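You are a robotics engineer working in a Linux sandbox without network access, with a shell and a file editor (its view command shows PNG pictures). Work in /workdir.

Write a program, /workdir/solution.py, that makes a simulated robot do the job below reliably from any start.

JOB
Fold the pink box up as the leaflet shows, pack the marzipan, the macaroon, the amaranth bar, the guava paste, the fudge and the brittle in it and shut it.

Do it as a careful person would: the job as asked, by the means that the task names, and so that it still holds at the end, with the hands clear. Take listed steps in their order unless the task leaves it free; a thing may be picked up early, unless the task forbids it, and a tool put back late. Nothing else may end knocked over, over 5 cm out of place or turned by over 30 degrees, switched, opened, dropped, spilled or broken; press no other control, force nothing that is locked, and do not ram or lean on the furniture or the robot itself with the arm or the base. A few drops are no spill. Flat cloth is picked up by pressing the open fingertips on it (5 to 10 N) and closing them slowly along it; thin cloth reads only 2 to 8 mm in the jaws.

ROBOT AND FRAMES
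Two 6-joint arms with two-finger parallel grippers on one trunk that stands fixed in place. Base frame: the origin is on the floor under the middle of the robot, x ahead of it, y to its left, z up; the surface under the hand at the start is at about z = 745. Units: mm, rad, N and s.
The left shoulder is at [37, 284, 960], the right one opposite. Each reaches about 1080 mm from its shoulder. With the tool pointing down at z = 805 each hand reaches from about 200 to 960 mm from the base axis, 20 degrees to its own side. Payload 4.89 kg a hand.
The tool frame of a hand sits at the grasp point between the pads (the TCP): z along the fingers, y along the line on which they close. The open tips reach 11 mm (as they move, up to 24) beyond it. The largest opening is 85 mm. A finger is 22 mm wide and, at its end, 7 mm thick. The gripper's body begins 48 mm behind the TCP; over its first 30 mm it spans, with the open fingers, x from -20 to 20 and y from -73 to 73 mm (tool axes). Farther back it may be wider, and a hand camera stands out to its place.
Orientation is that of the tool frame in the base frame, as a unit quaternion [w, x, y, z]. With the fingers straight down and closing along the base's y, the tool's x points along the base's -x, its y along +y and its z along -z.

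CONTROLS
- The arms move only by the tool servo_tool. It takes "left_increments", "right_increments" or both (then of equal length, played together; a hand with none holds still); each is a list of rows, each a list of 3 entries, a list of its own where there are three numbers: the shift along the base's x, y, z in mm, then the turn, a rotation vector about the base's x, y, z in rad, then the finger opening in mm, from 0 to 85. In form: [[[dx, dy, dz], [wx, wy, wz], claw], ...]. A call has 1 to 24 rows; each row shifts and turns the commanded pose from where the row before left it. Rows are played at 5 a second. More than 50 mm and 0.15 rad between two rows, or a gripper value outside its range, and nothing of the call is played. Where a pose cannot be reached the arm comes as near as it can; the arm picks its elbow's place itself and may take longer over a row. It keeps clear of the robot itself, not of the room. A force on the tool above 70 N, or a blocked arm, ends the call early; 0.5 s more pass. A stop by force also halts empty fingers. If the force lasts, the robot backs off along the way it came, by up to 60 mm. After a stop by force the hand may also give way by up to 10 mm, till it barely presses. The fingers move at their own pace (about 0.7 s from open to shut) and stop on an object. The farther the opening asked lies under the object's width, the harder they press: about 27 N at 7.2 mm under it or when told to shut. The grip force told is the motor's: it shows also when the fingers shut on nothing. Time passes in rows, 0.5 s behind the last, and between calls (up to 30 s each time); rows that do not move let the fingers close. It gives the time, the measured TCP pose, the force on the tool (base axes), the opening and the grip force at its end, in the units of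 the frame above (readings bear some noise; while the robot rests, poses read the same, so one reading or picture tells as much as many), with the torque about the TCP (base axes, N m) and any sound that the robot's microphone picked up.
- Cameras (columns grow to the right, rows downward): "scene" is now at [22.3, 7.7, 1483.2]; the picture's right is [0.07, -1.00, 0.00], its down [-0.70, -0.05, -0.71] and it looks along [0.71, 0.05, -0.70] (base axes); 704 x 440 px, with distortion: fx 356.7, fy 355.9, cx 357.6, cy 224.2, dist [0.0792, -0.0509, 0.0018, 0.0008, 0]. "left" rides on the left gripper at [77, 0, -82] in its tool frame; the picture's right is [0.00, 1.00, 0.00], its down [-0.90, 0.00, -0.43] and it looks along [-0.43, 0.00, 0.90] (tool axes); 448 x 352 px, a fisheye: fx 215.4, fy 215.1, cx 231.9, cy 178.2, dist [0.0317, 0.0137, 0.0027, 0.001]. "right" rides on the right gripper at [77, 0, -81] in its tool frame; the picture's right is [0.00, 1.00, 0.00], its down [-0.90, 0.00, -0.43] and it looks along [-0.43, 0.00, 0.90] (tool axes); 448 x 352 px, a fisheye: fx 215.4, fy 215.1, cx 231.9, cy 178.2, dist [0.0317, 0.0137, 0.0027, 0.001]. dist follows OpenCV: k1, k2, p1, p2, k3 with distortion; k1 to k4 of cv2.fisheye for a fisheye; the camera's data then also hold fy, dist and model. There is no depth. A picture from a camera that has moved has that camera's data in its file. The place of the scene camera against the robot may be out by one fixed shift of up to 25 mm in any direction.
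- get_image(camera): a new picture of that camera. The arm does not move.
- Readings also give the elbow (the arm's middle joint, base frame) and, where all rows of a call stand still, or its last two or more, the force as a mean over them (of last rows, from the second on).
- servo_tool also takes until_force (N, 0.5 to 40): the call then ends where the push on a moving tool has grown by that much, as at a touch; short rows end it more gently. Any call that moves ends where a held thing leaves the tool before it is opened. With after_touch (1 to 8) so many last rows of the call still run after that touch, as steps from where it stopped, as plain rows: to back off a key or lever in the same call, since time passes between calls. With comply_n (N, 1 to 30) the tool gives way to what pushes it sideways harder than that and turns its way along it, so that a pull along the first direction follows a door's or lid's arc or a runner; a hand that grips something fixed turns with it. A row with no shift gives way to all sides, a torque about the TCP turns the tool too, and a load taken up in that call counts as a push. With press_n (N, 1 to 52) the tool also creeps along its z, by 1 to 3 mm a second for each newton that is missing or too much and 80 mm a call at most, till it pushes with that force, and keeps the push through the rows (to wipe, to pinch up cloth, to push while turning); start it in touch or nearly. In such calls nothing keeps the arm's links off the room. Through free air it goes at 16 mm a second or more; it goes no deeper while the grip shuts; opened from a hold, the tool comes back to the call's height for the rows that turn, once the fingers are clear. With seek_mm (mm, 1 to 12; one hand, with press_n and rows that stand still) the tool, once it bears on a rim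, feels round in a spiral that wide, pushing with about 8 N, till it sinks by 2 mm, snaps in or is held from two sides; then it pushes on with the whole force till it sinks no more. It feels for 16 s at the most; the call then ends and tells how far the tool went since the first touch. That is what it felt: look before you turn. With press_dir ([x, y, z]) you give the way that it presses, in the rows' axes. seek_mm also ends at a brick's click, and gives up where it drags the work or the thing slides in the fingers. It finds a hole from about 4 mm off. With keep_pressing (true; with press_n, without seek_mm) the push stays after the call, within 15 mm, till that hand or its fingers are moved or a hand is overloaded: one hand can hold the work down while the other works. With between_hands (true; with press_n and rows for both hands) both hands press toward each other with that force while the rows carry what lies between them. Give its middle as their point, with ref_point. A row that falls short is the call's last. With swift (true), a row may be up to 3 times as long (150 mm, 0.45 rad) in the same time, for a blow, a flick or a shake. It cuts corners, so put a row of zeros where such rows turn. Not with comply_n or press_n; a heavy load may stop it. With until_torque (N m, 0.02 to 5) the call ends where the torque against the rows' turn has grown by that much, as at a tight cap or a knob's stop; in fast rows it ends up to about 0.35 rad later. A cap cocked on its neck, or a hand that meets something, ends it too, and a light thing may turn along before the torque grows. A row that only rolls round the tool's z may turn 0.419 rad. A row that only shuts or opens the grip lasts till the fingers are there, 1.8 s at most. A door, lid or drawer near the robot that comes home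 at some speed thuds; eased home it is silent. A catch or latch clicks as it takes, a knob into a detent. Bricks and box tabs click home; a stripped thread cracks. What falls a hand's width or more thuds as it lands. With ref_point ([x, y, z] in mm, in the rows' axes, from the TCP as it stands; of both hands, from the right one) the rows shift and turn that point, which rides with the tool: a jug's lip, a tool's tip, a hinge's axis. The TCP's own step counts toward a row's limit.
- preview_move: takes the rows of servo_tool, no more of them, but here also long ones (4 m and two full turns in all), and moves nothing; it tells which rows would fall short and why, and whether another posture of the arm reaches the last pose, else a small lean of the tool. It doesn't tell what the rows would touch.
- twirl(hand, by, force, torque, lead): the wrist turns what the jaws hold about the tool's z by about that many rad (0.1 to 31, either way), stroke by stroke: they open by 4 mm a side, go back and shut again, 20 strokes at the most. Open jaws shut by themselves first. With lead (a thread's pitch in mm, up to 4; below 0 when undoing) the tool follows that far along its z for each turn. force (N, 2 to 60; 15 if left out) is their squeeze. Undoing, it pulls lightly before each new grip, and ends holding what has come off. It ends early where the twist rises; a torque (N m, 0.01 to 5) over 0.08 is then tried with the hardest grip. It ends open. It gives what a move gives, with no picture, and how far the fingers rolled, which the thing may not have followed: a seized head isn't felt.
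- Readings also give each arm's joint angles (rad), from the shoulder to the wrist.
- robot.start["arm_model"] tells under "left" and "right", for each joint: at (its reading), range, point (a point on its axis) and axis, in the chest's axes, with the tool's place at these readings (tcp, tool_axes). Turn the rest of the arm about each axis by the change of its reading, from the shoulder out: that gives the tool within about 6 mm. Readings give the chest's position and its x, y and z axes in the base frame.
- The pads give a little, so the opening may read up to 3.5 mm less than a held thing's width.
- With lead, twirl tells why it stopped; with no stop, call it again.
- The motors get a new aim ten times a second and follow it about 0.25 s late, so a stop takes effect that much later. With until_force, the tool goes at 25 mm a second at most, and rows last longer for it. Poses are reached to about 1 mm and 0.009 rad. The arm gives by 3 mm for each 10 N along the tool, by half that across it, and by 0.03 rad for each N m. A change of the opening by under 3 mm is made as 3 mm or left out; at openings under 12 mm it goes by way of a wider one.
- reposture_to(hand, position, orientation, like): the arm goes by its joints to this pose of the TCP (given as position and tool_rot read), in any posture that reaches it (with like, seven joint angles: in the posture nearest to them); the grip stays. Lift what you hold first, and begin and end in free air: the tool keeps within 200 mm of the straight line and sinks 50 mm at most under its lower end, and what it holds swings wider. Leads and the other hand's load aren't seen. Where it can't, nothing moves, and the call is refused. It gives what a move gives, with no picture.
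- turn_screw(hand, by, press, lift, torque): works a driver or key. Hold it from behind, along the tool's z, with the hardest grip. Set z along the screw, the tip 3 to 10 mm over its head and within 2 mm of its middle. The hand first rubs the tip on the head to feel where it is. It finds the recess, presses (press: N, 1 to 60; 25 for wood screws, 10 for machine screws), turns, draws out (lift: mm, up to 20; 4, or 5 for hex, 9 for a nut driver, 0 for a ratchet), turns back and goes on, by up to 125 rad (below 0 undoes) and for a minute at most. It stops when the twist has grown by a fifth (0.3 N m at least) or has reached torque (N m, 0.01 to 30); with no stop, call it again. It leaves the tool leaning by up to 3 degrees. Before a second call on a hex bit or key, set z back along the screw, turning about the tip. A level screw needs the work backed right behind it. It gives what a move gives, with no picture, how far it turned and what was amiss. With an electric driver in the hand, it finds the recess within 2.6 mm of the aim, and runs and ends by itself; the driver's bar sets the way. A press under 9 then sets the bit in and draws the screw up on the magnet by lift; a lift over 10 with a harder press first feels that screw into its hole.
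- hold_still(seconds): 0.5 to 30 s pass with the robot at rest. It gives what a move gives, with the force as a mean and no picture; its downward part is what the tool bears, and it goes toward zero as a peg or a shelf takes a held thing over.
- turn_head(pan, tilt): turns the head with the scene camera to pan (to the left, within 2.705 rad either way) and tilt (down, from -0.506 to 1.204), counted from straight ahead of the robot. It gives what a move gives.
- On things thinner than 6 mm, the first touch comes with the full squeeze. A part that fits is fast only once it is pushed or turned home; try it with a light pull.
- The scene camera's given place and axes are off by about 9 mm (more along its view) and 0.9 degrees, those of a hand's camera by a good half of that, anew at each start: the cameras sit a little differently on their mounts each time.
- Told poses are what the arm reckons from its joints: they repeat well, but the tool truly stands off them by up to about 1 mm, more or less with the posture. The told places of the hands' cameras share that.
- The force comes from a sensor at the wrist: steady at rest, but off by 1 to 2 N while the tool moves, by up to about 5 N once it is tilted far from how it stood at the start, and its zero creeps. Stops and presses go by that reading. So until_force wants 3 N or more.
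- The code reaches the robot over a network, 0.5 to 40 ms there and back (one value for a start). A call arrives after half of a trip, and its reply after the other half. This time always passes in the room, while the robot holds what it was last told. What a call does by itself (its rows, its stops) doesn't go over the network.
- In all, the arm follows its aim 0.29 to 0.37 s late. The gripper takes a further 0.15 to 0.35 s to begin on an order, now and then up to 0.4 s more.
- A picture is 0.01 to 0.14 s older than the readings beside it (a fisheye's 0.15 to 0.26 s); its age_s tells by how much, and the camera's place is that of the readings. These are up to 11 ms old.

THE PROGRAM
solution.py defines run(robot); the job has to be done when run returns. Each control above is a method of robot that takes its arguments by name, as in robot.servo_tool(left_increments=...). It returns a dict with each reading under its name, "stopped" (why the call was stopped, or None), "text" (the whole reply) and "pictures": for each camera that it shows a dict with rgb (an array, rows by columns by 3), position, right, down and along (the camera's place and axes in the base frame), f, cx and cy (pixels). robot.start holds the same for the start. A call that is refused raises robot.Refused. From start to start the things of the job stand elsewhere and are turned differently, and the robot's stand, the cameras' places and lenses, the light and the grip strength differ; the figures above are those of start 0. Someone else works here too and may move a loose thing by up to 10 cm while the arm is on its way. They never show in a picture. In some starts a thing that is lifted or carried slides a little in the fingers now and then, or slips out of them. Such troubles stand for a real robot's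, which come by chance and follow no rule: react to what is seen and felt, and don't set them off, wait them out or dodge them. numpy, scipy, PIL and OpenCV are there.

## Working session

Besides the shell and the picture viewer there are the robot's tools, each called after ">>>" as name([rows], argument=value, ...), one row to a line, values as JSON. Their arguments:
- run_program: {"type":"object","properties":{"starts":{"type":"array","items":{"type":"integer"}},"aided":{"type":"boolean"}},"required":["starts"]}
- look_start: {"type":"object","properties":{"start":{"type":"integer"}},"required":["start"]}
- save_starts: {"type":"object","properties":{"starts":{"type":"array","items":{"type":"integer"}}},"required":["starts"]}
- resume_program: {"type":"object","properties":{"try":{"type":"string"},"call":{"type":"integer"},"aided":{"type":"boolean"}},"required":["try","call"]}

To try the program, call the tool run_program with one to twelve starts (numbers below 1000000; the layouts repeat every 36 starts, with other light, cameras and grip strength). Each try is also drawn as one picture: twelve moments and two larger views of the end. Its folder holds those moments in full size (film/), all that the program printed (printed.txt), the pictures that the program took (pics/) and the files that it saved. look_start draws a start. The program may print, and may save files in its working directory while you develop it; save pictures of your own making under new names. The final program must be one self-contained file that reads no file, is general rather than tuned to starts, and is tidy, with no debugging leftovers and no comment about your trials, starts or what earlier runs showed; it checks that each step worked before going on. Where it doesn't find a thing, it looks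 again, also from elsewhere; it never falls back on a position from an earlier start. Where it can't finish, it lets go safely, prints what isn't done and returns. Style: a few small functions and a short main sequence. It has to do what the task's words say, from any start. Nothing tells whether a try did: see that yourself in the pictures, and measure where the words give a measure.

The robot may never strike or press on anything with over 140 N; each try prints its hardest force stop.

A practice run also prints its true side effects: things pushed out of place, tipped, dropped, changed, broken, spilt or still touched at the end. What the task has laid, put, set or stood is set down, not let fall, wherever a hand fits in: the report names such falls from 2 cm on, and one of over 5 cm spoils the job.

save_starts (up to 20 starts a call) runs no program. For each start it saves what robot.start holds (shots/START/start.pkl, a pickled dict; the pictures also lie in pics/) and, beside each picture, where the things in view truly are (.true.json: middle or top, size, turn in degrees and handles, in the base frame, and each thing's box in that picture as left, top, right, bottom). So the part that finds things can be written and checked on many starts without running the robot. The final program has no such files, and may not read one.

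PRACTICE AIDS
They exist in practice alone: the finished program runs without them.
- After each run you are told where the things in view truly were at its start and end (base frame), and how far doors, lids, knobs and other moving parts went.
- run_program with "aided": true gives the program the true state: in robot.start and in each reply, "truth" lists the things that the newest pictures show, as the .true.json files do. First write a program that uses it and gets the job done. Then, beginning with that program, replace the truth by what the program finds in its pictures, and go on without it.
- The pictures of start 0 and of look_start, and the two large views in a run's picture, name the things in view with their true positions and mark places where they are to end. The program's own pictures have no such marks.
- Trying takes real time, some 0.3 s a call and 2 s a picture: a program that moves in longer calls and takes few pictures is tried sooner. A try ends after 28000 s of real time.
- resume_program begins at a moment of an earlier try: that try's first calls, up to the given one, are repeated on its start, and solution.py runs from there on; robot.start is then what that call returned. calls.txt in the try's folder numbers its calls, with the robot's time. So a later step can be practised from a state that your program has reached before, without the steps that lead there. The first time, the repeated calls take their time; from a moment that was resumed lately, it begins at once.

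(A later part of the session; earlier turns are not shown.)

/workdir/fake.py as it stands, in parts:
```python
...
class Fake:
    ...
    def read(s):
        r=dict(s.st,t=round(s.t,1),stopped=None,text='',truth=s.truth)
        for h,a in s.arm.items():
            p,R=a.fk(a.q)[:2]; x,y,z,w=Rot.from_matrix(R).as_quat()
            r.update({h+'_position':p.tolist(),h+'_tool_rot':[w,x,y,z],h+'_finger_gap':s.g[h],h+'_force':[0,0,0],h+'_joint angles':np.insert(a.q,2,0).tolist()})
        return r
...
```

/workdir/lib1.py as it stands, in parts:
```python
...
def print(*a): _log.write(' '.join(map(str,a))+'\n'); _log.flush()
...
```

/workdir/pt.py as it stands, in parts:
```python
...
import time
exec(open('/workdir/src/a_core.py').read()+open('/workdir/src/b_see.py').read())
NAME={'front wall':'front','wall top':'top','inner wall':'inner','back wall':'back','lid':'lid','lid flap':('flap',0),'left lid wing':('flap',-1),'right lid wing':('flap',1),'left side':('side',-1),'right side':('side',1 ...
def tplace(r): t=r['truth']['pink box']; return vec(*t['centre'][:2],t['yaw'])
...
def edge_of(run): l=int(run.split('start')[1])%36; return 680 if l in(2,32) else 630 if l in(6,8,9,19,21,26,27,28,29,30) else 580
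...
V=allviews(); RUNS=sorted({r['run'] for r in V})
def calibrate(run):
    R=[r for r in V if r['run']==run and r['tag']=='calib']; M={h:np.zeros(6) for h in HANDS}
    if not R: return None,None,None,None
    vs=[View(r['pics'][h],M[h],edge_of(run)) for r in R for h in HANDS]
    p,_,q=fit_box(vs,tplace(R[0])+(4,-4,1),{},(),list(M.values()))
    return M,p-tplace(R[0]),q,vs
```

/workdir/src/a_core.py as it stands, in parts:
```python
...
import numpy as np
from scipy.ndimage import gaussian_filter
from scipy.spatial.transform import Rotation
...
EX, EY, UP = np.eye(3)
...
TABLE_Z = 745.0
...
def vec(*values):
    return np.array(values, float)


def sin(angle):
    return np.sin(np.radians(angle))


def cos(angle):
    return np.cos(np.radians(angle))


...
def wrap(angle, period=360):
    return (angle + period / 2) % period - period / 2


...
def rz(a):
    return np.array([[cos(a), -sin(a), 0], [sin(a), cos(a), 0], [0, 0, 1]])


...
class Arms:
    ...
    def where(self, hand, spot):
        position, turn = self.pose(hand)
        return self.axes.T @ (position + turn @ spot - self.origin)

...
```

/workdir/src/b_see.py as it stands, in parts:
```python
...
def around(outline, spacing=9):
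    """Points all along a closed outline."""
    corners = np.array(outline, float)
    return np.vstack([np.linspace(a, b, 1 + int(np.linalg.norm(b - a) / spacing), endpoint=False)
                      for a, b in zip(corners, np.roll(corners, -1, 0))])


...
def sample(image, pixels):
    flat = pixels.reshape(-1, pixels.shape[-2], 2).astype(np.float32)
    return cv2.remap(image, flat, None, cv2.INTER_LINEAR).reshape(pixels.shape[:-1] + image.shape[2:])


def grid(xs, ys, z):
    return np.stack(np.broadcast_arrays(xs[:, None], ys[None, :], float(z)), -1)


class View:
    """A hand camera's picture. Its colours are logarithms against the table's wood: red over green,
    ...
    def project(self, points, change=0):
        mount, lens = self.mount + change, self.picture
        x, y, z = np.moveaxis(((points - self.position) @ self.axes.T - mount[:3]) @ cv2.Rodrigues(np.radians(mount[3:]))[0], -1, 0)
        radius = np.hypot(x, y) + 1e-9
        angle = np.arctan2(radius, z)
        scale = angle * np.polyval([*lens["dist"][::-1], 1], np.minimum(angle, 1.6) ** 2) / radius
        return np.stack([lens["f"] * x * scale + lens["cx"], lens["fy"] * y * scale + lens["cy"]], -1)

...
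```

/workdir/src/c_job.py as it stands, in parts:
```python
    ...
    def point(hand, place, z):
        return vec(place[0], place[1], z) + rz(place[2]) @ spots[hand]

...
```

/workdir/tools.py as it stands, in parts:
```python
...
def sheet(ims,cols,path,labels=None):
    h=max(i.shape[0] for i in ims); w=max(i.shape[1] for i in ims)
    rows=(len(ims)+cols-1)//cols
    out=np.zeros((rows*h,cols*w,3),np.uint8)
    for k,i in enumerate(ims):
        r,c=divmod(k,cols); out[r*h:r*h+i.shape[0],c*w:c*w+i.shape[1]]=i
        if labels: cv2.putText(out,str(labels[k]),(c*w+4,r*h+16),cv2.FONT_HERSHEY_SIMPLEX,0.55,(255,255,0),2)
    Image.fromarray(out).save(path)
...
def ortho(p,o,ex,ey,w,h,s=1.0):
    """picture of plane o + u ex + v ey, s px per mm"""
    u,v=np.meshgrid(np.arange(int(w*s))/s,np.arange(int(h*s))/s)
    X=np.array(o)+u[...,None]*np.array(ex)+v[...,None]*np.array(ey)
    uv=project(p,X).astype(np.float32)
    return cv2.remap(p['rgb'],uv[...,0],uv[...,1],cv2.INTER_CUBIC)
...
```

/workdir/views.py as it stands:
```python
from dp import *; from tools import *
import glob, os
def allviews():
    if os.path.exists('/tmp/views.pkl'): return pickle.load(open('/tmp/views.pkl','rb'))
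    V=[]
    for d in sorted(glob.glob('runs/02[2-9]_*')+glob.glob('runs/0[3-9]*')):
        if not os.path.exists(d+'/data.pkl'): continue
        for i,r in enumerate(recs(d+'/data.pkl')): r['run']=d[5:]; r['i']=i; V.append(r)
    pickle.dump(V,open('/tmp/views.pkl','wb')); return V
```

View /workdir/t.png

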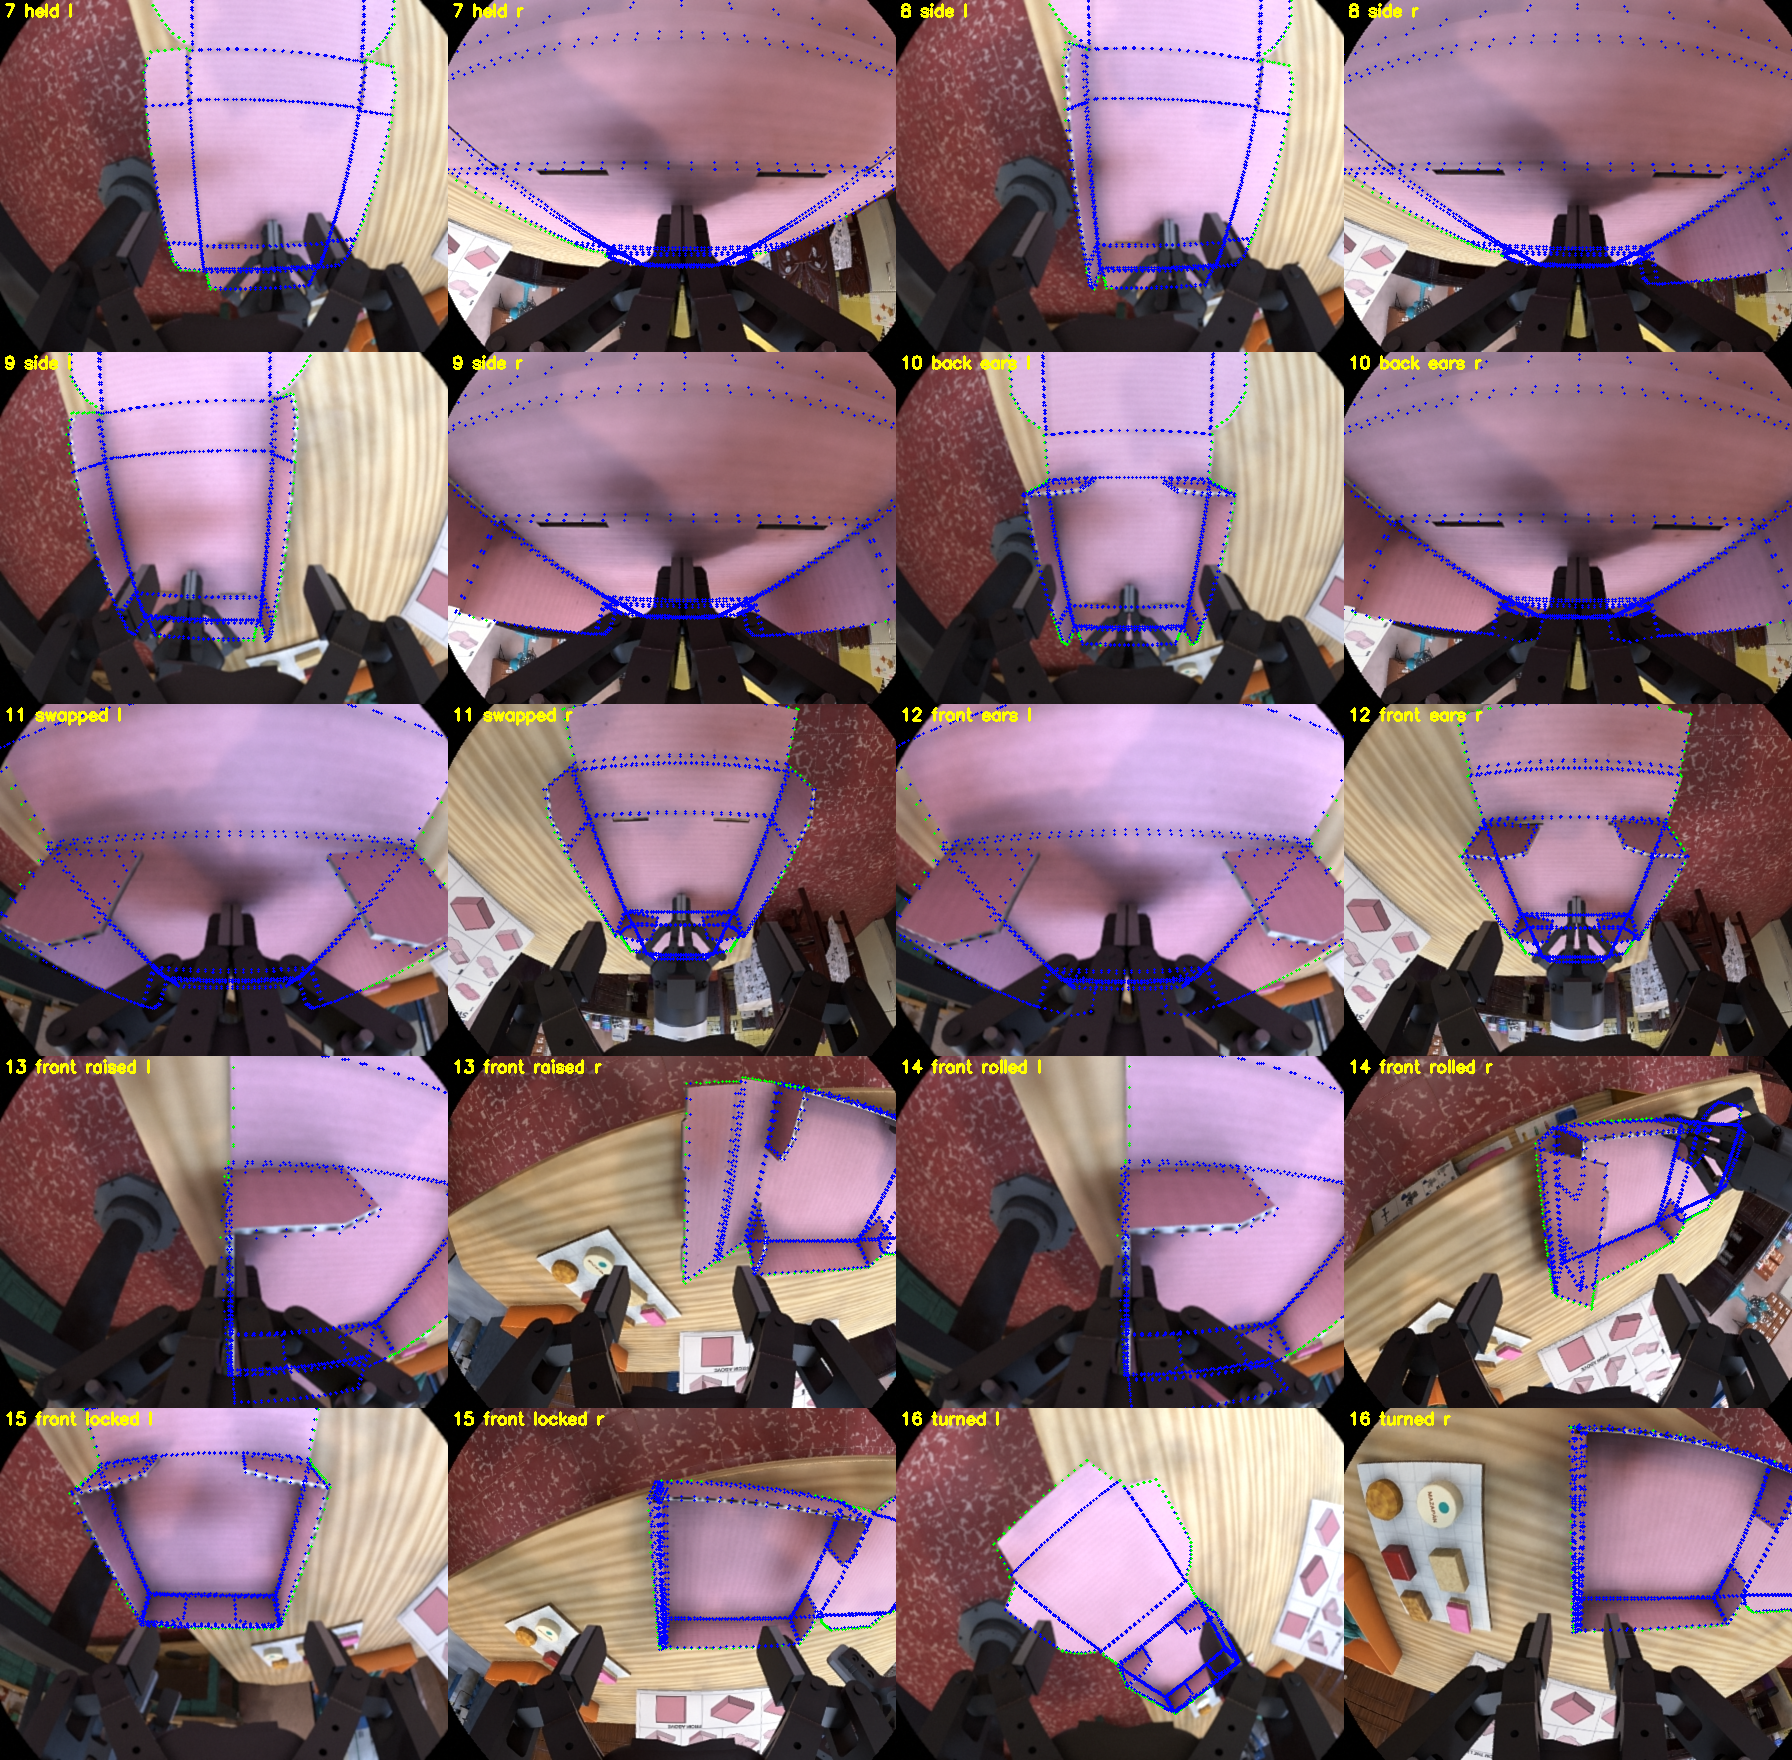

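```bash
cd /workdir && cat > sv2.py <<'E'
from pt import *
N=['marzipan','macaroon','amaranth bar','guava paste','fudge','brittle']
ims=[];L=[]
for r in V:
    if r['tag']=='survey':
        p=r['pics']['right']; T={t['name']:t for t in p['truth']}; c=np.mean([T[n]['centre'] for n in N if n in T],0)
        ims.append(ortho(p,(c[0]+150,c[1]+150,772),(0,-1,0),(-1,0,0),300,300,1.1)); L.append(r['run'][4:])
for r in V:
    if r['run']=='022_start5' and r['tag'].split()[0] in('board','over'):
        ims.append(cv2.resize(r['pics']['right']['rgb'],(330,260))); L.append(r['tag'])
sheet(ims[:20],5,'t.png',L)
E
python sv2.py
```

```text
(no output)
```

View /workdir/t.png

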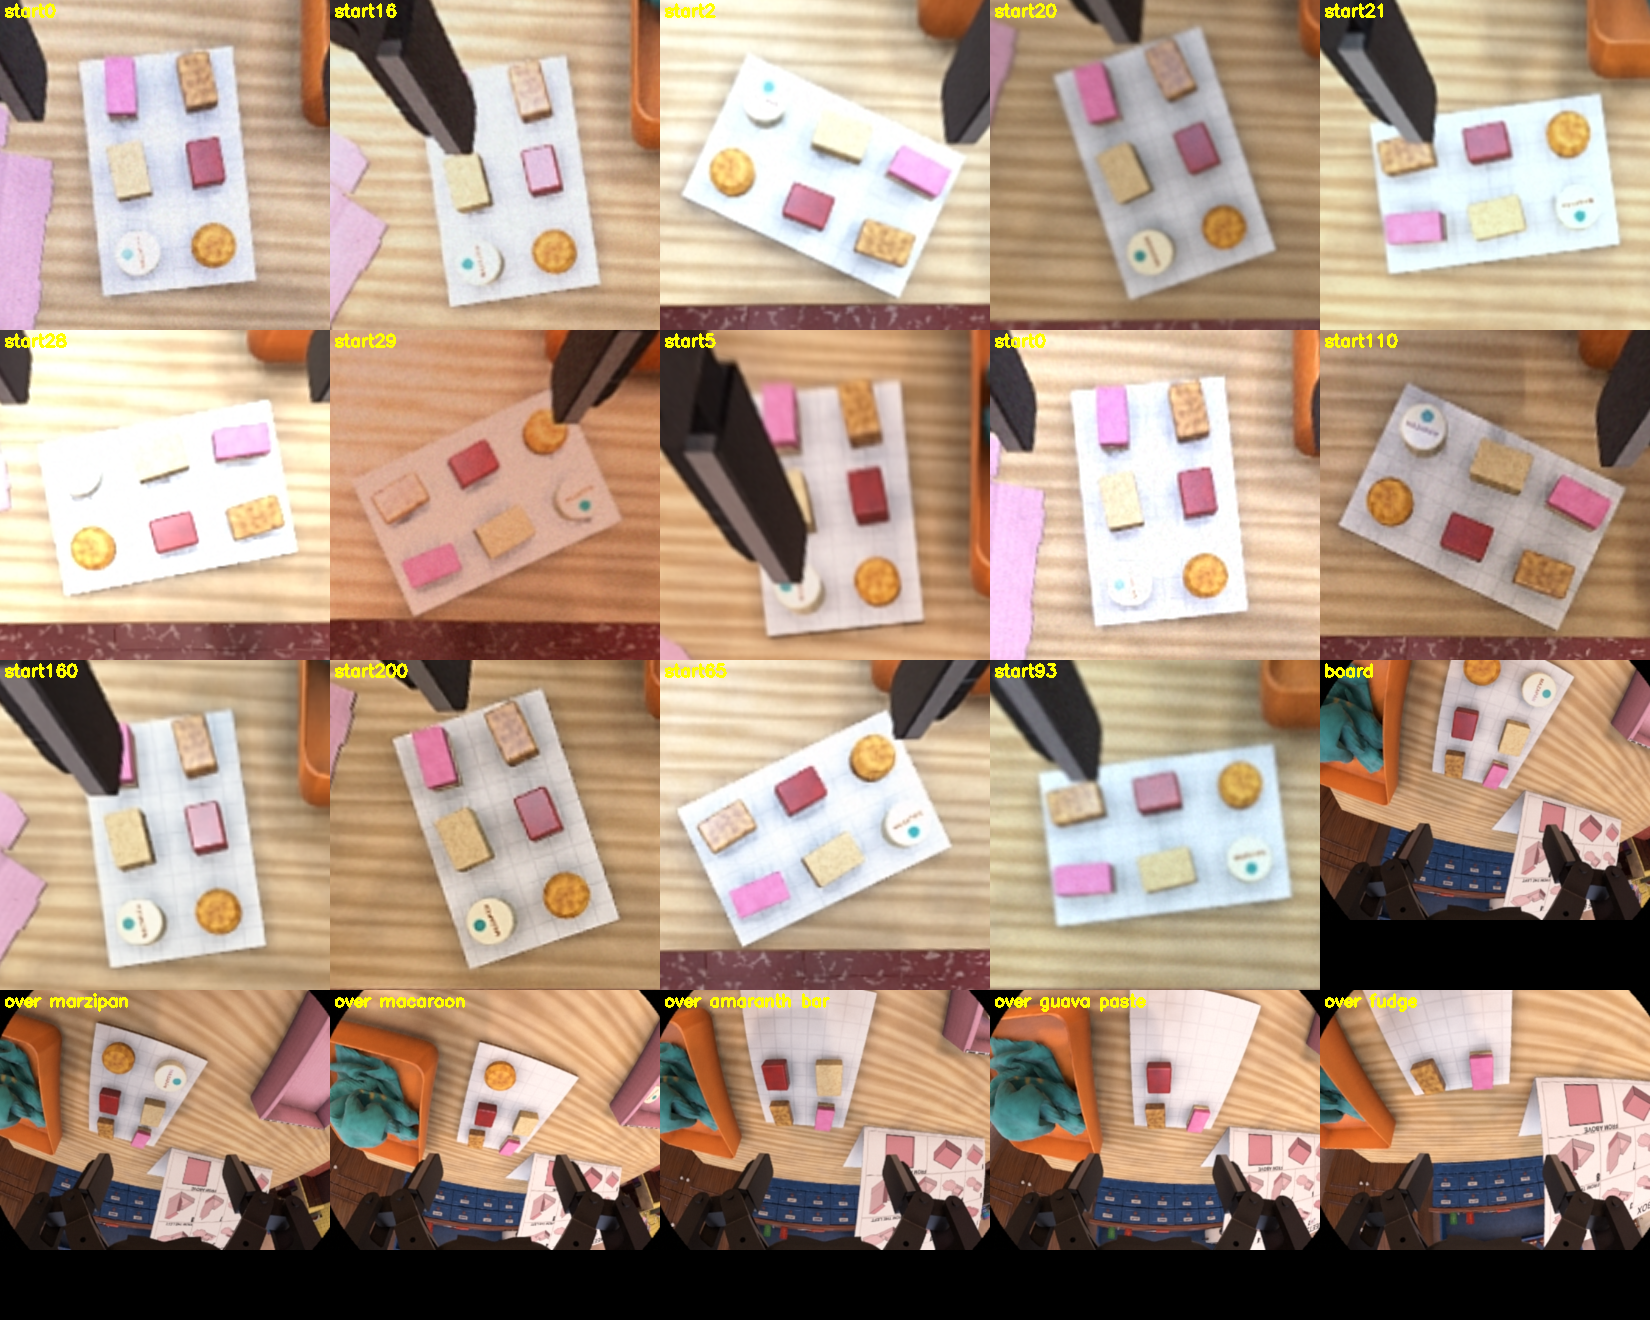

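```bash
cd /workdir && cat > c1.py <<'E'
from pt import *
N=['marzipan','macaroon','amaranth bar','guava paste','fudge','brittle']
for run in RUNS:
    R=[r for r in V if r['run']==run]
    a,b=R[0]['truth'],R[-1]['truth']
    print(run,[int(np.linalg.norm(np.subtract(a[n]['centre'],b[n]['centre']))) for n in N if n in a and n in b], 'mean grey',[int(r['pics']['right']['rgb'].mean()) for r in R if 'right' in r['pics']][:14])
print({k:v for k,v in V[0]['truth'].items() if not k.startswith('pink')})
E
python c1.py | cut -c1-1800
```

```text
022_start0 [0, 0, 0, 0, 0, 0] mean grey [123, 140, 142, 126, 134, 140, 117, 130, 124, 128, 127, 124, 126, 136]
022_start16 [0, 0, 0, 0, 0, 0] mean grey [115, 143, 119, 121, 125, 130, 129, 130, 115, 109, 124, 127, 121, 136]
022_start2 [0, 0, 0, 0, 0, 0] mean grey [127, 159, 141, 137, 149, 148, 138, 137, 136, 131, 153, 152, 161, 153]
022_start20 [0, 0, 0, 0, 0, 0] mean grey [95, 117, 115, 120, 111]
022_start21 [0, 0, 0, 0, 0, 0] mean grey [123, 124, 130, 127, 135]
022_start28 [179, 168, 302, 287, 433, 415] mean grey [146, 167, 162, 157, 163, 175, 152, 163, 146, 142, 162, 165, 150, 155]
022_start29 [0, 0, 0, 0, 0, 0] mean grey [95, 108, 95, 95, 105, 118, 94, 99, 94, 98, 115, 116, 111, 117]
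022_start5 [191, 276, 283, 370, 383, 470] mean grey [117, 128, 131, 122, 134, 131, 120, 126, 120, 121, 123, 128, 135, 134]
023_start0 [0, 0, 0, 0, 0, 0] mean grey [139, 126, 128, 135, 135, 148, 120, 141, 134, 137, 124, 141, 117, 126]
023_start110 [0, 0, 0, 0, 0, 0] mean grey [91, 90, 81, 82, 77, 77, 83, 86, 103, 104, 98, 94]
023_start160 [0, 0, 0, 0, 0, 0] mean grey [116, 107, 105, 108, 132, 122, 118, 127, 118, 111, 104, 107, 107, 115]
023_start200 [0, 0, 0, 0, 0, 0] mean grey [102, 105, 120, 106, 121, 113, 115, 110, 111, 99, 103, 107, 115, 110]
023_start65 [0, 0, 0, 0, 0, 0] mean grey [128, 132, 126, 135, 148, 144, 129, 139, 137, 129, 124, 121, 125, 124]
023_start93 [0, 0, 0, 0, 0, 0] mean grey [117, 121, 101, 111, 104, 112, 106, 108, 138, 123, 112, 119, 116, 113]
024_start5 [192, 277, 283, 1, 382, 473] mean grey [105, 92, 121, 127, 132, 121, 131, 127, 128, 130, 125, 136, 134, 120]
{'marzipan': {'name': 'marzipan', 'centre': [713.0, -93.0, 762.0], 'size': [43.0, 43.0, 17.0], 'yaw': 10.0, 'tilt': 0, 'foot_top_z': [754.0, 771.0], 't': None}, 'macaroon': {'name': 'macaroon', 'centre': [720.0, -164.0, 764.0], 'size': [43.0, 43.0, 20.0], 'yaw': 3.0, 'tilt': 0, 'foot_top_z': [754.0, 774.0], 't': None}, 'amaranth bar': {'name': 'amaranth bar', 'centre': [791.0, -85.0, 763.0], 'size': [50.0, 34.0, 18.0], 'yaw': 12.0, 'tilt': 0, 'foot_top_z': [754.0, 772.0], 't': None}, 'guava paste': {'name': 'guava paste', 'centre': [798.0, -157.0, 763.0], 'size': [42.0, 32.0, 19.0], 'yaw': 10.0, 'tilt': 0, 'foot_top_z': [754.0, 773.0], 't': None}, 'fudge': {'name': 'fudge', 'centre': [868.0, -77.0, 763.0], 'size': [52.0, 28.0, 19.0], 'yaw': 3.0, 'tilt': 0, 'foot_top_z': [754.0, 773.0], 't': None}, 'brittle': {'name': 'brittle', 'centre': [875.0, -149.0, 762.0], 'size': [50.0, 32.0, 17.0], 'yaw':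 12.0, 'tilt': 0, 'foot_top_z': [754.0, 771.0], 't': None}, 'sweets board': {'name': 'sweets board', 'centre': [794.0, -121.0, 749.0], 'size': [150.0, 230.0, 9.0], 'yaw': -84.0, 'tilt': 0, 'foot_top_z': [745.0, 754.0], 't': None}}
```

```bash
cd /workdir && cat > c2.py <<'E'
from pt import *
N=['marzipan','macaroon','amaranth bar','guava paste','fudge','brittle']; D={n:[] for n in N}
g=grid(np.arange(-9,10,3),np.arange(-9,10,3),0).reshape(-1,3)
for run in RUNS:
    M=calibrate(run if run[:3]!='024' else '022_start5')[0] or {'right':np.zeros(6)}
    for r in V:
        if r['run']==run and 'right' in r['pics'] and r['tag'].split()[0] in('survey','calib','drag','board','over','turned'):
            v=View(r['pics']['right'],M['right'],edge_of(run)); T={t['name']:t for t in r['pics']['right']['truth']}
            for n in N:
                if n in T and T[n]['foot_top_z'][0]>752:
                    px=v.project(g+[*T[n]['centre'][:2],T[n]['foot_top_z'][1]])[None]
                    if sample(v.clear,px).min()>0.9: D[n].append([*sample(v.colour,px).mean((0,1)),RUNS.index(run)])
im=np.full((700,1400,3),255,np.uint8); C=[(0,150,150),(255,140,0),(120,120,0),(200,0,0),(255,0,255),(90,40,0)]
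for n,c in zip(N,C):
    d=np.array(D[n]); print(n,len(d),np.percentile(d[:,:3],[3,50,97],0).T.round(2).tolist())
    for a,b,l,k in d:
        cv2.circle(im,(int(200+a*450),int(350-b*450)),3,c,-1); cv2.circle(im,(int(900+a*450),int(250-l*300)),3,c,-1)
for x in(200,900): cv2.line(im,(x,0),(x,700),(0,0,0))
cv2.line(im,(0,350),(700,350),(0,0,0)); cv2.line(im,(700,250),(1400,250),(0,0,0))
Image.fromarray(im).save('t.png')
E
python c2.py
```

```text
marzipan 48 [[-0.26, -0.17, -0.12], [0.13, 0.17, 0.26], [0.07, 0.26, 0.35]]
macaroon 42 [[0.05, 0.11, 0.17], [-0.45, -0.34, -0.18], [-0.16, -0.03, 0.05]]
amaranth bar 56 [[-0.13, -0.07, -0.03], [-0.02, 0.03, 0.08], [-0.03, 0.18, 0.29]]
guava paste 59 [[-0.03, 0.49, 0.81], [0.15, 0.32, 0.42], [-1.11, -0.7, 0.13]]
fudge 59 [[0.14, 0.26, 0.34], [0.39, 0.51, 0.61], [-0.25, -0.11, 0.05]]
brittle 57 [[-0.04, 0.09, 0.16], [-0.26, -0.19, 0.18], [-0.27, -0.16, 0.16]]
```

View /workdir/t.png

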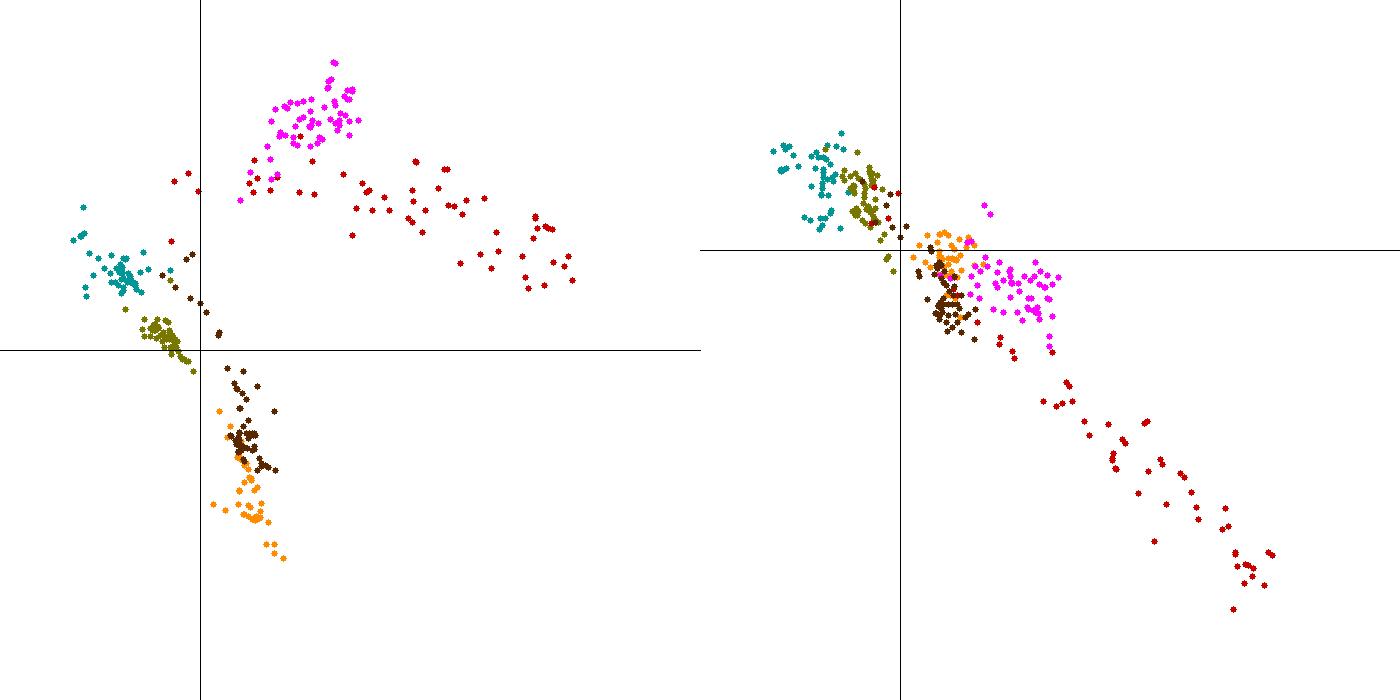

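```bash
cd /workdir && cat > src/b_sweets.py <<'E'


# name: length, width, height, red and blue against green (see View)
SWEETS = {
    "marzipan": (43, 43, 17, -0.16, 0.15),
    "macaroon": (43, 43, 20, 0.13, -0.42),
    "amaranth bar": (50, 34, 18, -0.05, 0.0),
    "guava paste": (42, 32, 19, 0.75, 0.26),
    "fudge": (52, 28, 19, 0.31, 0.56),
    "brittle": (50, 32, 17, 0.12, -0.24),
}
GLARE = vec(-0.2, 0.32)
BOARD_HEIGHT = 9


def rim_kernel(length, width, yaw):
    """A sweet's outline on a 2 mm grid. Directions are squared complex numbers, so that they have no sign."""
    steps = np.arange(-34, 35, 2)
    spot = (steps[:, None] + 1j * steps) * np.exp(-1j * np.radians(yaw))
    along, across = np.abs(spot.real) - length / 2, np.abs(spot.imag) - width / 2
    if length == width:
        off, normal = np.abs(spot) - width / 2, np.exp(2j * np.angle(spot))
    else:
        off, normal = np.maximum(along, across), np.sign(along - across)
    weight = np.exp(-(off / 1.5) ** 2)
    return np.conj(normal * np.exp(2j * np.radians(yaw))) * weight / weight.sum()


def top_view(views, points):
    """The edges that the views agree on at these points, and the colour round each point."""
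    edges, tints, seen = 0, 0, 0
    for view in views:
        pixels = view.project(points)
        colour, clear = sample(view.colour, pixels), cv2.erode(np.float32(sample(view.clear, pixels) > 0.9), np.ones((3, 3)))
        slopes = cv2.Sobel(colour, -1, 0, 1) + 1j * cv2.Sobel(colour, -1, 1, 0)
        edge = (slopes ** 2) @ [2, 2, 1]
        edges, tints, seen = edges + clear * edge / (np.abs(edge) + 0.15), tints + clear[..., None] * colour[..., :2], seen + clear
    return edges / np.maximum(seen, 1), cv2.blur(tints, (9, 9)) / (cv2.blur(seen, (9, 9))[..., None] + 1e-6)


def find_sweets(views, names, middle, reach, feet, allowed):
    """Matches the outlines and colours of the sweets' tops, the clearest one first.
    Returns (score, middle of the foot, yaw) for each name."""
    steps, scores = np.arange(-reach, reach + 1, 2), {}
    ground = grid(middle[0] + steps, middle[1] + steps, 0)
    for foot in feet:
        edges, tints = top_view(views, ground + UP * (TABLE_Z + foot + 18.5))
        for name in names:
            length, width, _, *tint = SWEETS[name]
            stray = np.min([((tints - tint - glare * (GLARE - tint)) ** 2).sum(-1) / 0.1 + 0.2 * glare ** 2 for glare in np.arange(0, 1, 0.1)], 0)
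            for yaw in range(0, 180 if length > width else 1, 10):
                scores[name, foot, yaw] = fftconvolve(edges, rim_kernel(length, width, yaw), "same").real - stray
    found, free = {}, allowed(ground)
    while scores:
        name, foot, yaw = best = max(scores, key=lambda key: np.where(free, scores[key], -9).max())
        at = np.unravel_index(np.where(free, scores[best], -9).argmax(), free.shape)
        found[name] = scores[best][at], ground[at] + UP * foot, yaw
        free = free & (np.linalg.norm(ground - ground[at], axis=-1) > 32)
        scores = {key: score for key, score in scores.items() if key[0] != name}
    return found
E
sed -i 's/^from scipy.ndimage import gaussian_filter/&\nfrom scipy.signal import fftconvolve/' src/a_core.py
sed -i "s#open('/workdir/src/b_see.py').read())#open('/workdir/src/b_see.py').read()+open('/workdir/src/b_sweets.py').read())#" pt.py
cat > c3.py <<'E'
from pt import *
import sys
N=list(SWEETS)
def rep(tag,f,T,names):
    o=''
    for n in names:
        s,p,y=f[n]; t=T[n]; e=p[:2]-t['centre'][:2]; d=np.linalg.norm(e)
        o+=f" | {s:.2f} {d:3.0f}"+(f" z{p[2]+745-t['foot_top_z'][0]:.0f}" if abs(p[2]+745-t['foot_top_z'][0])>3 else '')+(f" y{wrap(y-t['yaw'],180):.0f}" if n[:2]!='ma' else '')
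    print(f'{tag:28}',o)
def outside(place): 
    def f(g):
        l=(g-vec(*place[:2],0))@rz(place[2]); return (np.abs(l[...,0])>110)|(l[...,1]<-115)
    return f
for run in RUNS:
    M=calibrate(run if run[:3]!='024' else '022_start5')[0] or {'right':np.zeros(6)}; R=[r for r in V if r['run']==run]; e=edge_of(run)
    if sys.argv[1]=='s' and R[0]['tag']=='survey':
        r=R[0]; t=time.time(); vs=[View(r['pics']['right'],np.zeros(6),e)]
        f=find_sweets(vs,N,(e+200,-150),240,(9,),outside(tplace(r))); rep(run+' %.1fs'%(time.time()-t),f,r['truth'],N)
    if sys.argv[1]=='c':
        prev=[]
        for r in R:
            if r['tag']=='board': prev=[View(r['pics']['right'],M['right'],e)]; rep(run+' board',find_sweets(prev,N,(e+200,-150),240,(0,9),outside(tplace(r))),r['truth'],N)
            if r['tag'][:4]=='over':
                n=r['tag'][5:]; names=N[N.index(n):]; v=[View(r['pics']['right'],M['right'],e)]; c=r['truth'][n]['centre']
                rep(run+' '+n[:6],find_sweets(v,names,c,150,(0,9),outside(tplace(r))),r['truth'],names)
                rep('   both',find_sweets(v+prev,[n],c,50,(0,9),outside(tplace(r))),r['truth'],[n])
E
python c3.py s; python c3.py c
```

```text
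022_start0 0.7s               | 0.34   3 | 0.91   2 | 0.64   4 y-2 | 0.75   2 y0 | 0.77   3 y-3 | 0.55   5 y-2
022_start16 0.8s              | 0.30  15 | 0.92   8 | 0.47  16 y-4 | 0.52  11 y-2 | 0.25 159 y-35 | 0.40  10 y6
022_start2 0.6s               | 0.22  12 | 0.92   7 | 0.46  97 y-1 | 0.73   5 y1 | 0.67   5 y-2 | 0.78   4 y-1
022_start20 0.7s              | 0.69   6 | 0.92   8 | 0.69   6 y6 | 0.39   6 y-2 | 0.76   7 y5 | 0.38   7 y-4
022_start21 0.7s              | 0.29  34 | 0.93  18 | 0.65  14 y-3 | 0.59  17 y-1 | 0.74  14 y6 | 0.50  21 y-3
022_start28 0.7s              | 0.26 136 | 0.85   4 | 0.37  91 y-6 | 0.72   1 y6 | 0.60   3 y3 | 0.75   1 y4
022_start29 0.6s              | 0.31  15 | 0.72  14 | 0.66   8 y-2 | 0.79   5 y0 | 0.74   4 y-3 | 0.43   2 y-2
022_start5 0.7s               | 0.32 158 | 0.95   6 | 0.43 146 y78 | 0.69   3 y0 | 0.54   6 y-3 | 0.53   3 y-2
023_start0 0.7s               | 0.29 163 | 0.91   2 | 0.53   6 y-2 | 0.74   4 y0 | 0.76   5 y-3 | 0.49   6 y-2
023_start110 0.7s             | 0.45   5 | 0.96   7 | 0.74   5 y-1 | 0.79   5 y1 | 0.75   5 y-2 | 0.84   7 y-1
023_start160 0.8s             | 0.49   8 | 0.95   6 | 0.67   8 y-4 | 0.59   7 y-2 | 0.33  13 y5 | 0.53   5 y-4
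023_start200 0.6s             | 0.70   5 | 0.97   6 | 0.71   5 y-4 | 0.55   5 y-2 | 0.76   4 y5 | 0.45   5 y-4
023_start65 0.8s              | 0.34   8 | 0.92  14 | 0.70  10 y-2 | 0.80   6 y0 | 0.81   6 y-3 | 0.61   4 y-2
023_start93 0.7s              | 0.39   5 | 0.94  11 | 0.70   7 y-3 | 0.49   8 y-1 | 0.74   9 y-4 | 0.57  15 y-3
022_start28 board             | 0.31  14 z-9 | 0.66   4 z-9 | 0.36   5 z-9 y4 | 0.49   5 z-9 y-4 | 0.81   6 z-9 y3 | 0.50   3 z-9 y4
022_start28 marzip            | 0.29   9 | 0.85   3 z-9 | 0.39   4 z-9 y4 | 0.59   6 z-9 y-4 | 0.40   7 y3 | 0.36 305 z-9 y-16
   both                       | 0.27   2
022_start28 macaro            | 0.81   0 z-9 | 0.39 143 z-9 y-6 | 0.75   3 z-9 y-4 | 0.47   3 y3 | 0.38 295 z-9 y-16
   both                       | 0.81   2 z-9
022_start28 amaran            | 0.46   4 z-9 y4 | 0.56   4 z-9 y-4 | 0.81   1 z-9 y3 | 0.50   2 z-9 y4
   both                       | 0.46   2 y4
022_start28 guava             | 0.74   4 z-9 y-4 | 0.68   3 z-9 y3 | 0.71   2 z-9 y4
   both                       | 0.69   2 y-4
022_start28 fudge             | 0.72   4 y3 | 0.77   3 z-9 y4
   both                       | 0.72   2 y3
022_start28 brittl            | 0.66   3 z-9 y4
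   both                       | 0.75   0 z-9 y4
022_start5 board              | 0.58   0 z-9 | 0.56   1 z-9 | 0.77   4 z-9 y-2 | 0.57   3 z-9 y0 | 0.78   6 y-3 | 0.55   3 y-2
022_start5 marzip             | 0.53   3 z-9 | 0.73   1 z-9 | 0.68   4 z-9 y-2 | 0.78   3 z-9 y0 | 0.52  27 y7 | 0.41 128 y78
   both                       | 0.54   3 z-9
022_start5 macaro             | 0.95   2 z-9 | 0.69   5 z-9 y-2 | 0.76   6 z-9 y0 | 0.56  17 y7 | 0.42 170 z-9 y78
   both                       | 0.93   2 z-9
022_start5 amaran             | 0.77   4 z-9 y-2 | 0.63   5 z-9 y0 | 0.80   8 z-9 y-3 | 0.79   4 z-9 y-2
   both                       | 0.74   4 z-9 y-2
022_start5 guava              | 0.64   6 z-9 y0 | 0.74   8 z-9 y-3 | 0.77   4 z-9 y-2
   both                       | 0.60   4 z-9 y0
022_start5 fudge              | 0.76   6 z-9 y-3 | 0.56   6 z-9 y-2
   both                       | 0.76   6 z-9 y-3
022_start5 brittl             | 0.72   4 z-9 y-2
   both                       | 0.73   4 z-9 y-2
024_start5 board              | 0.60   2 z-9 | 0.59   3 z-9 | 0.76   5 z-9 y-2 | 0.59   5 z-9 y0 | 0.77   6 y-3 | 0.57   3 y-2
024_start5 marzip             | 0.54   2 z-9 | 0.71   1 z-9 | 0.73   4 z-9 y-2 | 0.77   4 z-9 y0 | 0.50  27 y7 | 0.41 138 y78
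   both                       | 0.54   3 z-9
024_start5 macaro             | 0.95   2 z-9 | 0.62   8 z-9 y-2 | 0.75   6 z-9 y0 | 0.54  19 y7 | 0.39 149 y78
   both                       | 0.92   0 z-9
024_start5 amaran             | 0.76   4 z-9 y-2 | 0.66   7 z-9 y0 | 0.77   8 z-9 y-3 | 0.77   4 z-9 y-2
   both                       | 0.75   4 z-9 y-2
024_start5 guava              | 0.62   6 z-9 y0 | 0.75   6 z-9 y-3 | 0.78   4 z-9 y-2
   both                       | 0.59   6 z-9 y0
024_start5 fudge              | 0.75   4 z-9 y-3 | 0.52   4 z-9 y-2
   both                       | 0.77   4 z-9 y-3
024_start5 brittl             | 0.73   4 z-9 y-2
   both                       | 0.76   4 z-9 y-2
```

```bash
cd /workdir && python - <<'E'
s=open('src/b_sweets.py').read()
s=s.replace('''GLARE = vec(-0.2, 0.32)
BOARD_HEIGHT = 9
''','''GLARE = vec(-0.2, 0.32)
GROUNDS = {0: vec(0, 0), 9: vec(-0.16, 0.25)}       # heights and colours of the table and the board
SPOTS = np.arange(-34, 35, 2)[:, None] + 1j * np.arange(-34, 35, 2)
''')
s=s.replace('''    steps = np.arange(-34, 35, 2)
    spot = (steps[:, None] + 1j * steps) * np.exp(-1j * np.radians(yaw))
''','''    spot = SPOTS * np.exp(-1j * np.radians(yaw))
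''')
s=s.replace('''    return edges / np.maximum(seen, 1), cv2.blur(tints, (9, 9)) / (cv2.blur(seen, (9, 9))[..., None] + 1e-6)''','''    return edges / np.maximum(seen, 1), np.where(seen[..., None] > 0, tints / np.maximum(seen, 1)[..., None], -0.5)''')
s=s.replace("names, middle, reach, feet, allowed","names, middle, reach, allowed").replace('''    for foot in feet:
''','''    ring = np.float32(np.abs(np.abs(SPOTS) - 32) < 2)
    for foot, below in GROUNDS.items():
''').replace('''        for name in names:
            length''','''        backing = cv2.filter2D(np.exp(-((tints - below) ** 2).sum(-1) / 0.03), -1, ring / ring.sum())
        tints = cv2.blur(tints, (9, 9))
        for name in names:
            length''').replace('.real - stray','.real - stray + 0.4 * backing - 0.3').replace('0.15)','0.1)')
open('src/b_sweets.py','w').write(s)
E
sed -i 's/(9,),//; s/(0,9),//g' c3.py; python c3.py s; python c3.py c
```

```text
022_start0 1.3s               | 0.46   3 | 0.99   2 | 0.77   4 y-2 | 0.83   2 y0 | 0.78   5 y-3 | 0.57   5 y-2
022_start16 1.4s              | 0.39  15 | 1.01   8 | 0.52  18 y-4 | 0.61  11 y-2 | 0.11 157 z-9 y-35 | 0.42  23 y6
022_start2 1.2s               | 0.15  12 | 0.87   7 | 0.32 186 z-9 y19 | 0.70   5 y1 | 0.64   5 y-2 | 0.79   4 y-1
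022_start20 1.2s              | 0.81   8 | 1.00   8 | 0.79   8 y6 | 0.44   4 y-2 | 0.78   7 y5 | 0.44   6 y6
022_start21 1.3s              | 0.27   9 | 1.03  18 | 0.79  14 y-3 | 0.68  17 y-1 | 0.80  16 y-4 | 0.49  21 y-3
022_start28 1.3s              | 0.19 140 z-9 | 0.84   4 | 0.34 139 z-9 y-6 | 0.70   1 y6 | 0.58   3 y3 | 0.73   1 y4
022_start29 1.3s              | 0.33  15 | 0.69  16 | 0.77   8 y-2 | 0.84   5 y0 | 0.81   4 y-3 | 0.51   0 y-2
022_start5 1.5s               | 0.32  11 | 1.02   6 | 0.42 392 z-9 y78 | 0.71   3 y0 | 0.40   8 y7 | 0.48   3 y-2
023_start0 1.4s               | 0.23   4 | 0.94   2 | 0.62   6 y-2 | 0.77   4 y0 | 0.74   6 y-3 | 0.47 199 z-9 y78
023_start110 1.3s             | 0.54   4 | 1.04   7 | 0.83   5 y-1 | 0.89   5 y1 | 0.81   5 y-2 | 0.94   7 y-1
023_start160 1.4s             | 0.60   8 | 1.03   6 | 0.77   8 y-4 | 0.67   7 y-2 | 0.12  99 z-9 y5 | 0.53  11 y-4
023_start200 1.4s             | 0.81   5 | 1.02   6 | 0.80   5 y-4 | 0.60   5 y-2 | 0.77   7 y-5 | 0.44   7 y-4
023_start65 1.5s              | 0.38  16 | 0.94  14 | 0.83  10 y-2 | 0.87   6 y0 | 0.91   6 y-3 | 0.71   4 y-2
023_start93 1.4s              | 0.53   5 | 1.03  11 | 0.82   7 y-3 | 0.57   8 y-1 | 0.81   9 y-4 | 0.61  15 y-3
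022_start28 board             | 0.27  20 | 0.62   8 | 0.39 131 z-9 y-16 | 0.46   1 y-4 | 0.66   6 z-9 y3 | 0.51   3 y4
022_start28 marzip            | 0.29   9 | 0.81   1 | 0.37 167 z-9 y-16 | 0.48   6 y-4 | 0.24   6 z-9 y3 | 0.40 234 z-9 y-16
   both                       | 0.20   8
022_start28 macaro            | 0.78   7 | 0.38 143 z-9 y-6 | 0.71   3 y-4 | 0.30   8 z-9 y3 | 0.37 222 z-9 y-16
   both                       | 0.62   2 z-9
022_start28 amaran            | 0.37   8 y-6 | 0.43   4 y6 | 0.82   1 y3 | 0.42 228 z-9 y-16
   both                       | 0.48   2 y4
022_start28 guava             | 0.66   2 y-4 | 0.57   1 y3 | 0.65   2 y4
   both                       | 0.71   2 y-4
022_start28 fudge             | 0.72   4 y3 | 0.59   3 y4
   both                       | 0.67   2 y3
022_start28 brittl            | 0.62   8 y4
   both                       | 0.61   2 y4
022_start5 board              | 0.64   4 | 0.46   1 | 0.80   5 y-2 | 0.52   1 y0 | 0.75   9 y-3 | 0.46   3 y-2
022_start5 marzip             | 0.55   4 | 0.69   9 | 0.55   5 y-2 | 0.67   7 y0 | 0.50  27 y7 | 0.38 189 z-9 y78
   both                       | 0.53   4
022_start5 macaro             | 1.00   9 | 0.64   5 y-2 | 0.64   4 y0 | 0.49  25 y7 | 0.41 184 z-9 y78
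   both                       | 0.94   6
022_start5 amaran             | 0.74   3 y-2 | 0.53   2 y0 | 0.68   4 y-3 | 0.63   4 z-9 y-2
   both                       | 0.78   3 y-2
022_start5 guava              | 0.58   2 y0 | 0.65   8 y-3 | 0.59   6 y-2
   both                       | 0.56   2 y0
022_start5 fudge              | 0.68   4 y-3 | 0.39   6 z-9 y-2
   both                       | 0.68   4 y-3
022_start5 brittl             | 0.54   2 y-2
   both                       | 0.60   4 y-2
024_start5 board              | 0.65   4 | 0.48   1 | 0.79   5 y-2 | 0.54   1 y0 | 0.73   7 y-3 | 0.49   3 y-2
024_start5 marzip             | 0.54   6 | 0.70   9 | 0.58   7 y-2 | 0.64   8 y0 | 0.46  29 y7 | 0.36 189 z-9 y78
   both                       | 0.48   4
024_start5 macaro             | 0.99   9 | 0.55   5 y-2 | 0.65   4 y0 | 0.47  19 y7 | 0.41 184 z-9 y78
   both                       | 0.92   6
024_start5 amaran             | 0.74   2 y-2 | 0.52   2 y0 | 0.68   2 y-3 | 0.60   4 z-9 y-2
   both                       | 0.75   3 y-2
024_start5 guava              | 0.57   3 y0 | 0.68  10 y-3 | 0.59   4 z-9 y-2
   both                       | 0.55   2 y0
024_start5 fudge              | 0.68   4 y-3 | 0.35   6 z-9 y-2
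   both                       | 0.67   4 y-3
024_start5 brittl             | 0.52   2 y-2
   both                       | 0.59   2 y-2
```

```bash
cd /workdir && cat > c4.py <<'E'
from pt import *
ims=[];L=[]
for run in ('022_start28','022_start5'):
    M=calibrate(run)[0]; print(M)
    for r in V:
        if r['run']==run and r['tag'][:4]=='over':
            n=r['tag'][5:]; v=View(r['pics']['right'],M['right'],edge_of(run)); t=r['truth'][n]; l,w,h=SWEETS[n][:3]
            o=around([(l/2,w/2),(-l/2,w/2),(-l/2,-w/2),(l/2,-w/2)],4) if l>w else np.array([(cos(a),sin(a)) for a in range(0,360,10)])*w/2
            c=v.project(vec(*t['centre'])).astype(int); im=up(v.picture['rgb'],4)
            for z,col in zip(t['foot_top_z'],((0,0,255),(0,255,0))):
                for p in v.project(np.c_[o,o[:,0]*0]@rz(t['yaw']).T+[*t['centre'][:2],z]): cv2.circle(im,tuple(np.int32(p*4+1.5)),1,col,-1)
            ims.append(im[c[1]*4-180:c[1]*4+180,c[0]*4-180:c[0]*4+180]); L.append(n)
sheet(ims,4,'t.png',L)
E
python c4.py
```

```text
{'left': array([-0.35343694, -5.66211167, -0.86917559, -0.14796064,  0.23926744,
        0.03139014]), 'right': array([ 0.32212615, -3.87865518, -1.64780464, -0.15354521,  0.0415898 ,
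        0.3816885 ])}
{'left': array([ 2.81905745,  0.11491014, -1.09903327, -0.36534774, -0.46080378,
        0.49968999]), 'right': array([ 2.8072756 , -3.12010368,  6.609756  , -0.2361754 , -0.11994329,
       -0.1758689 ])}
```

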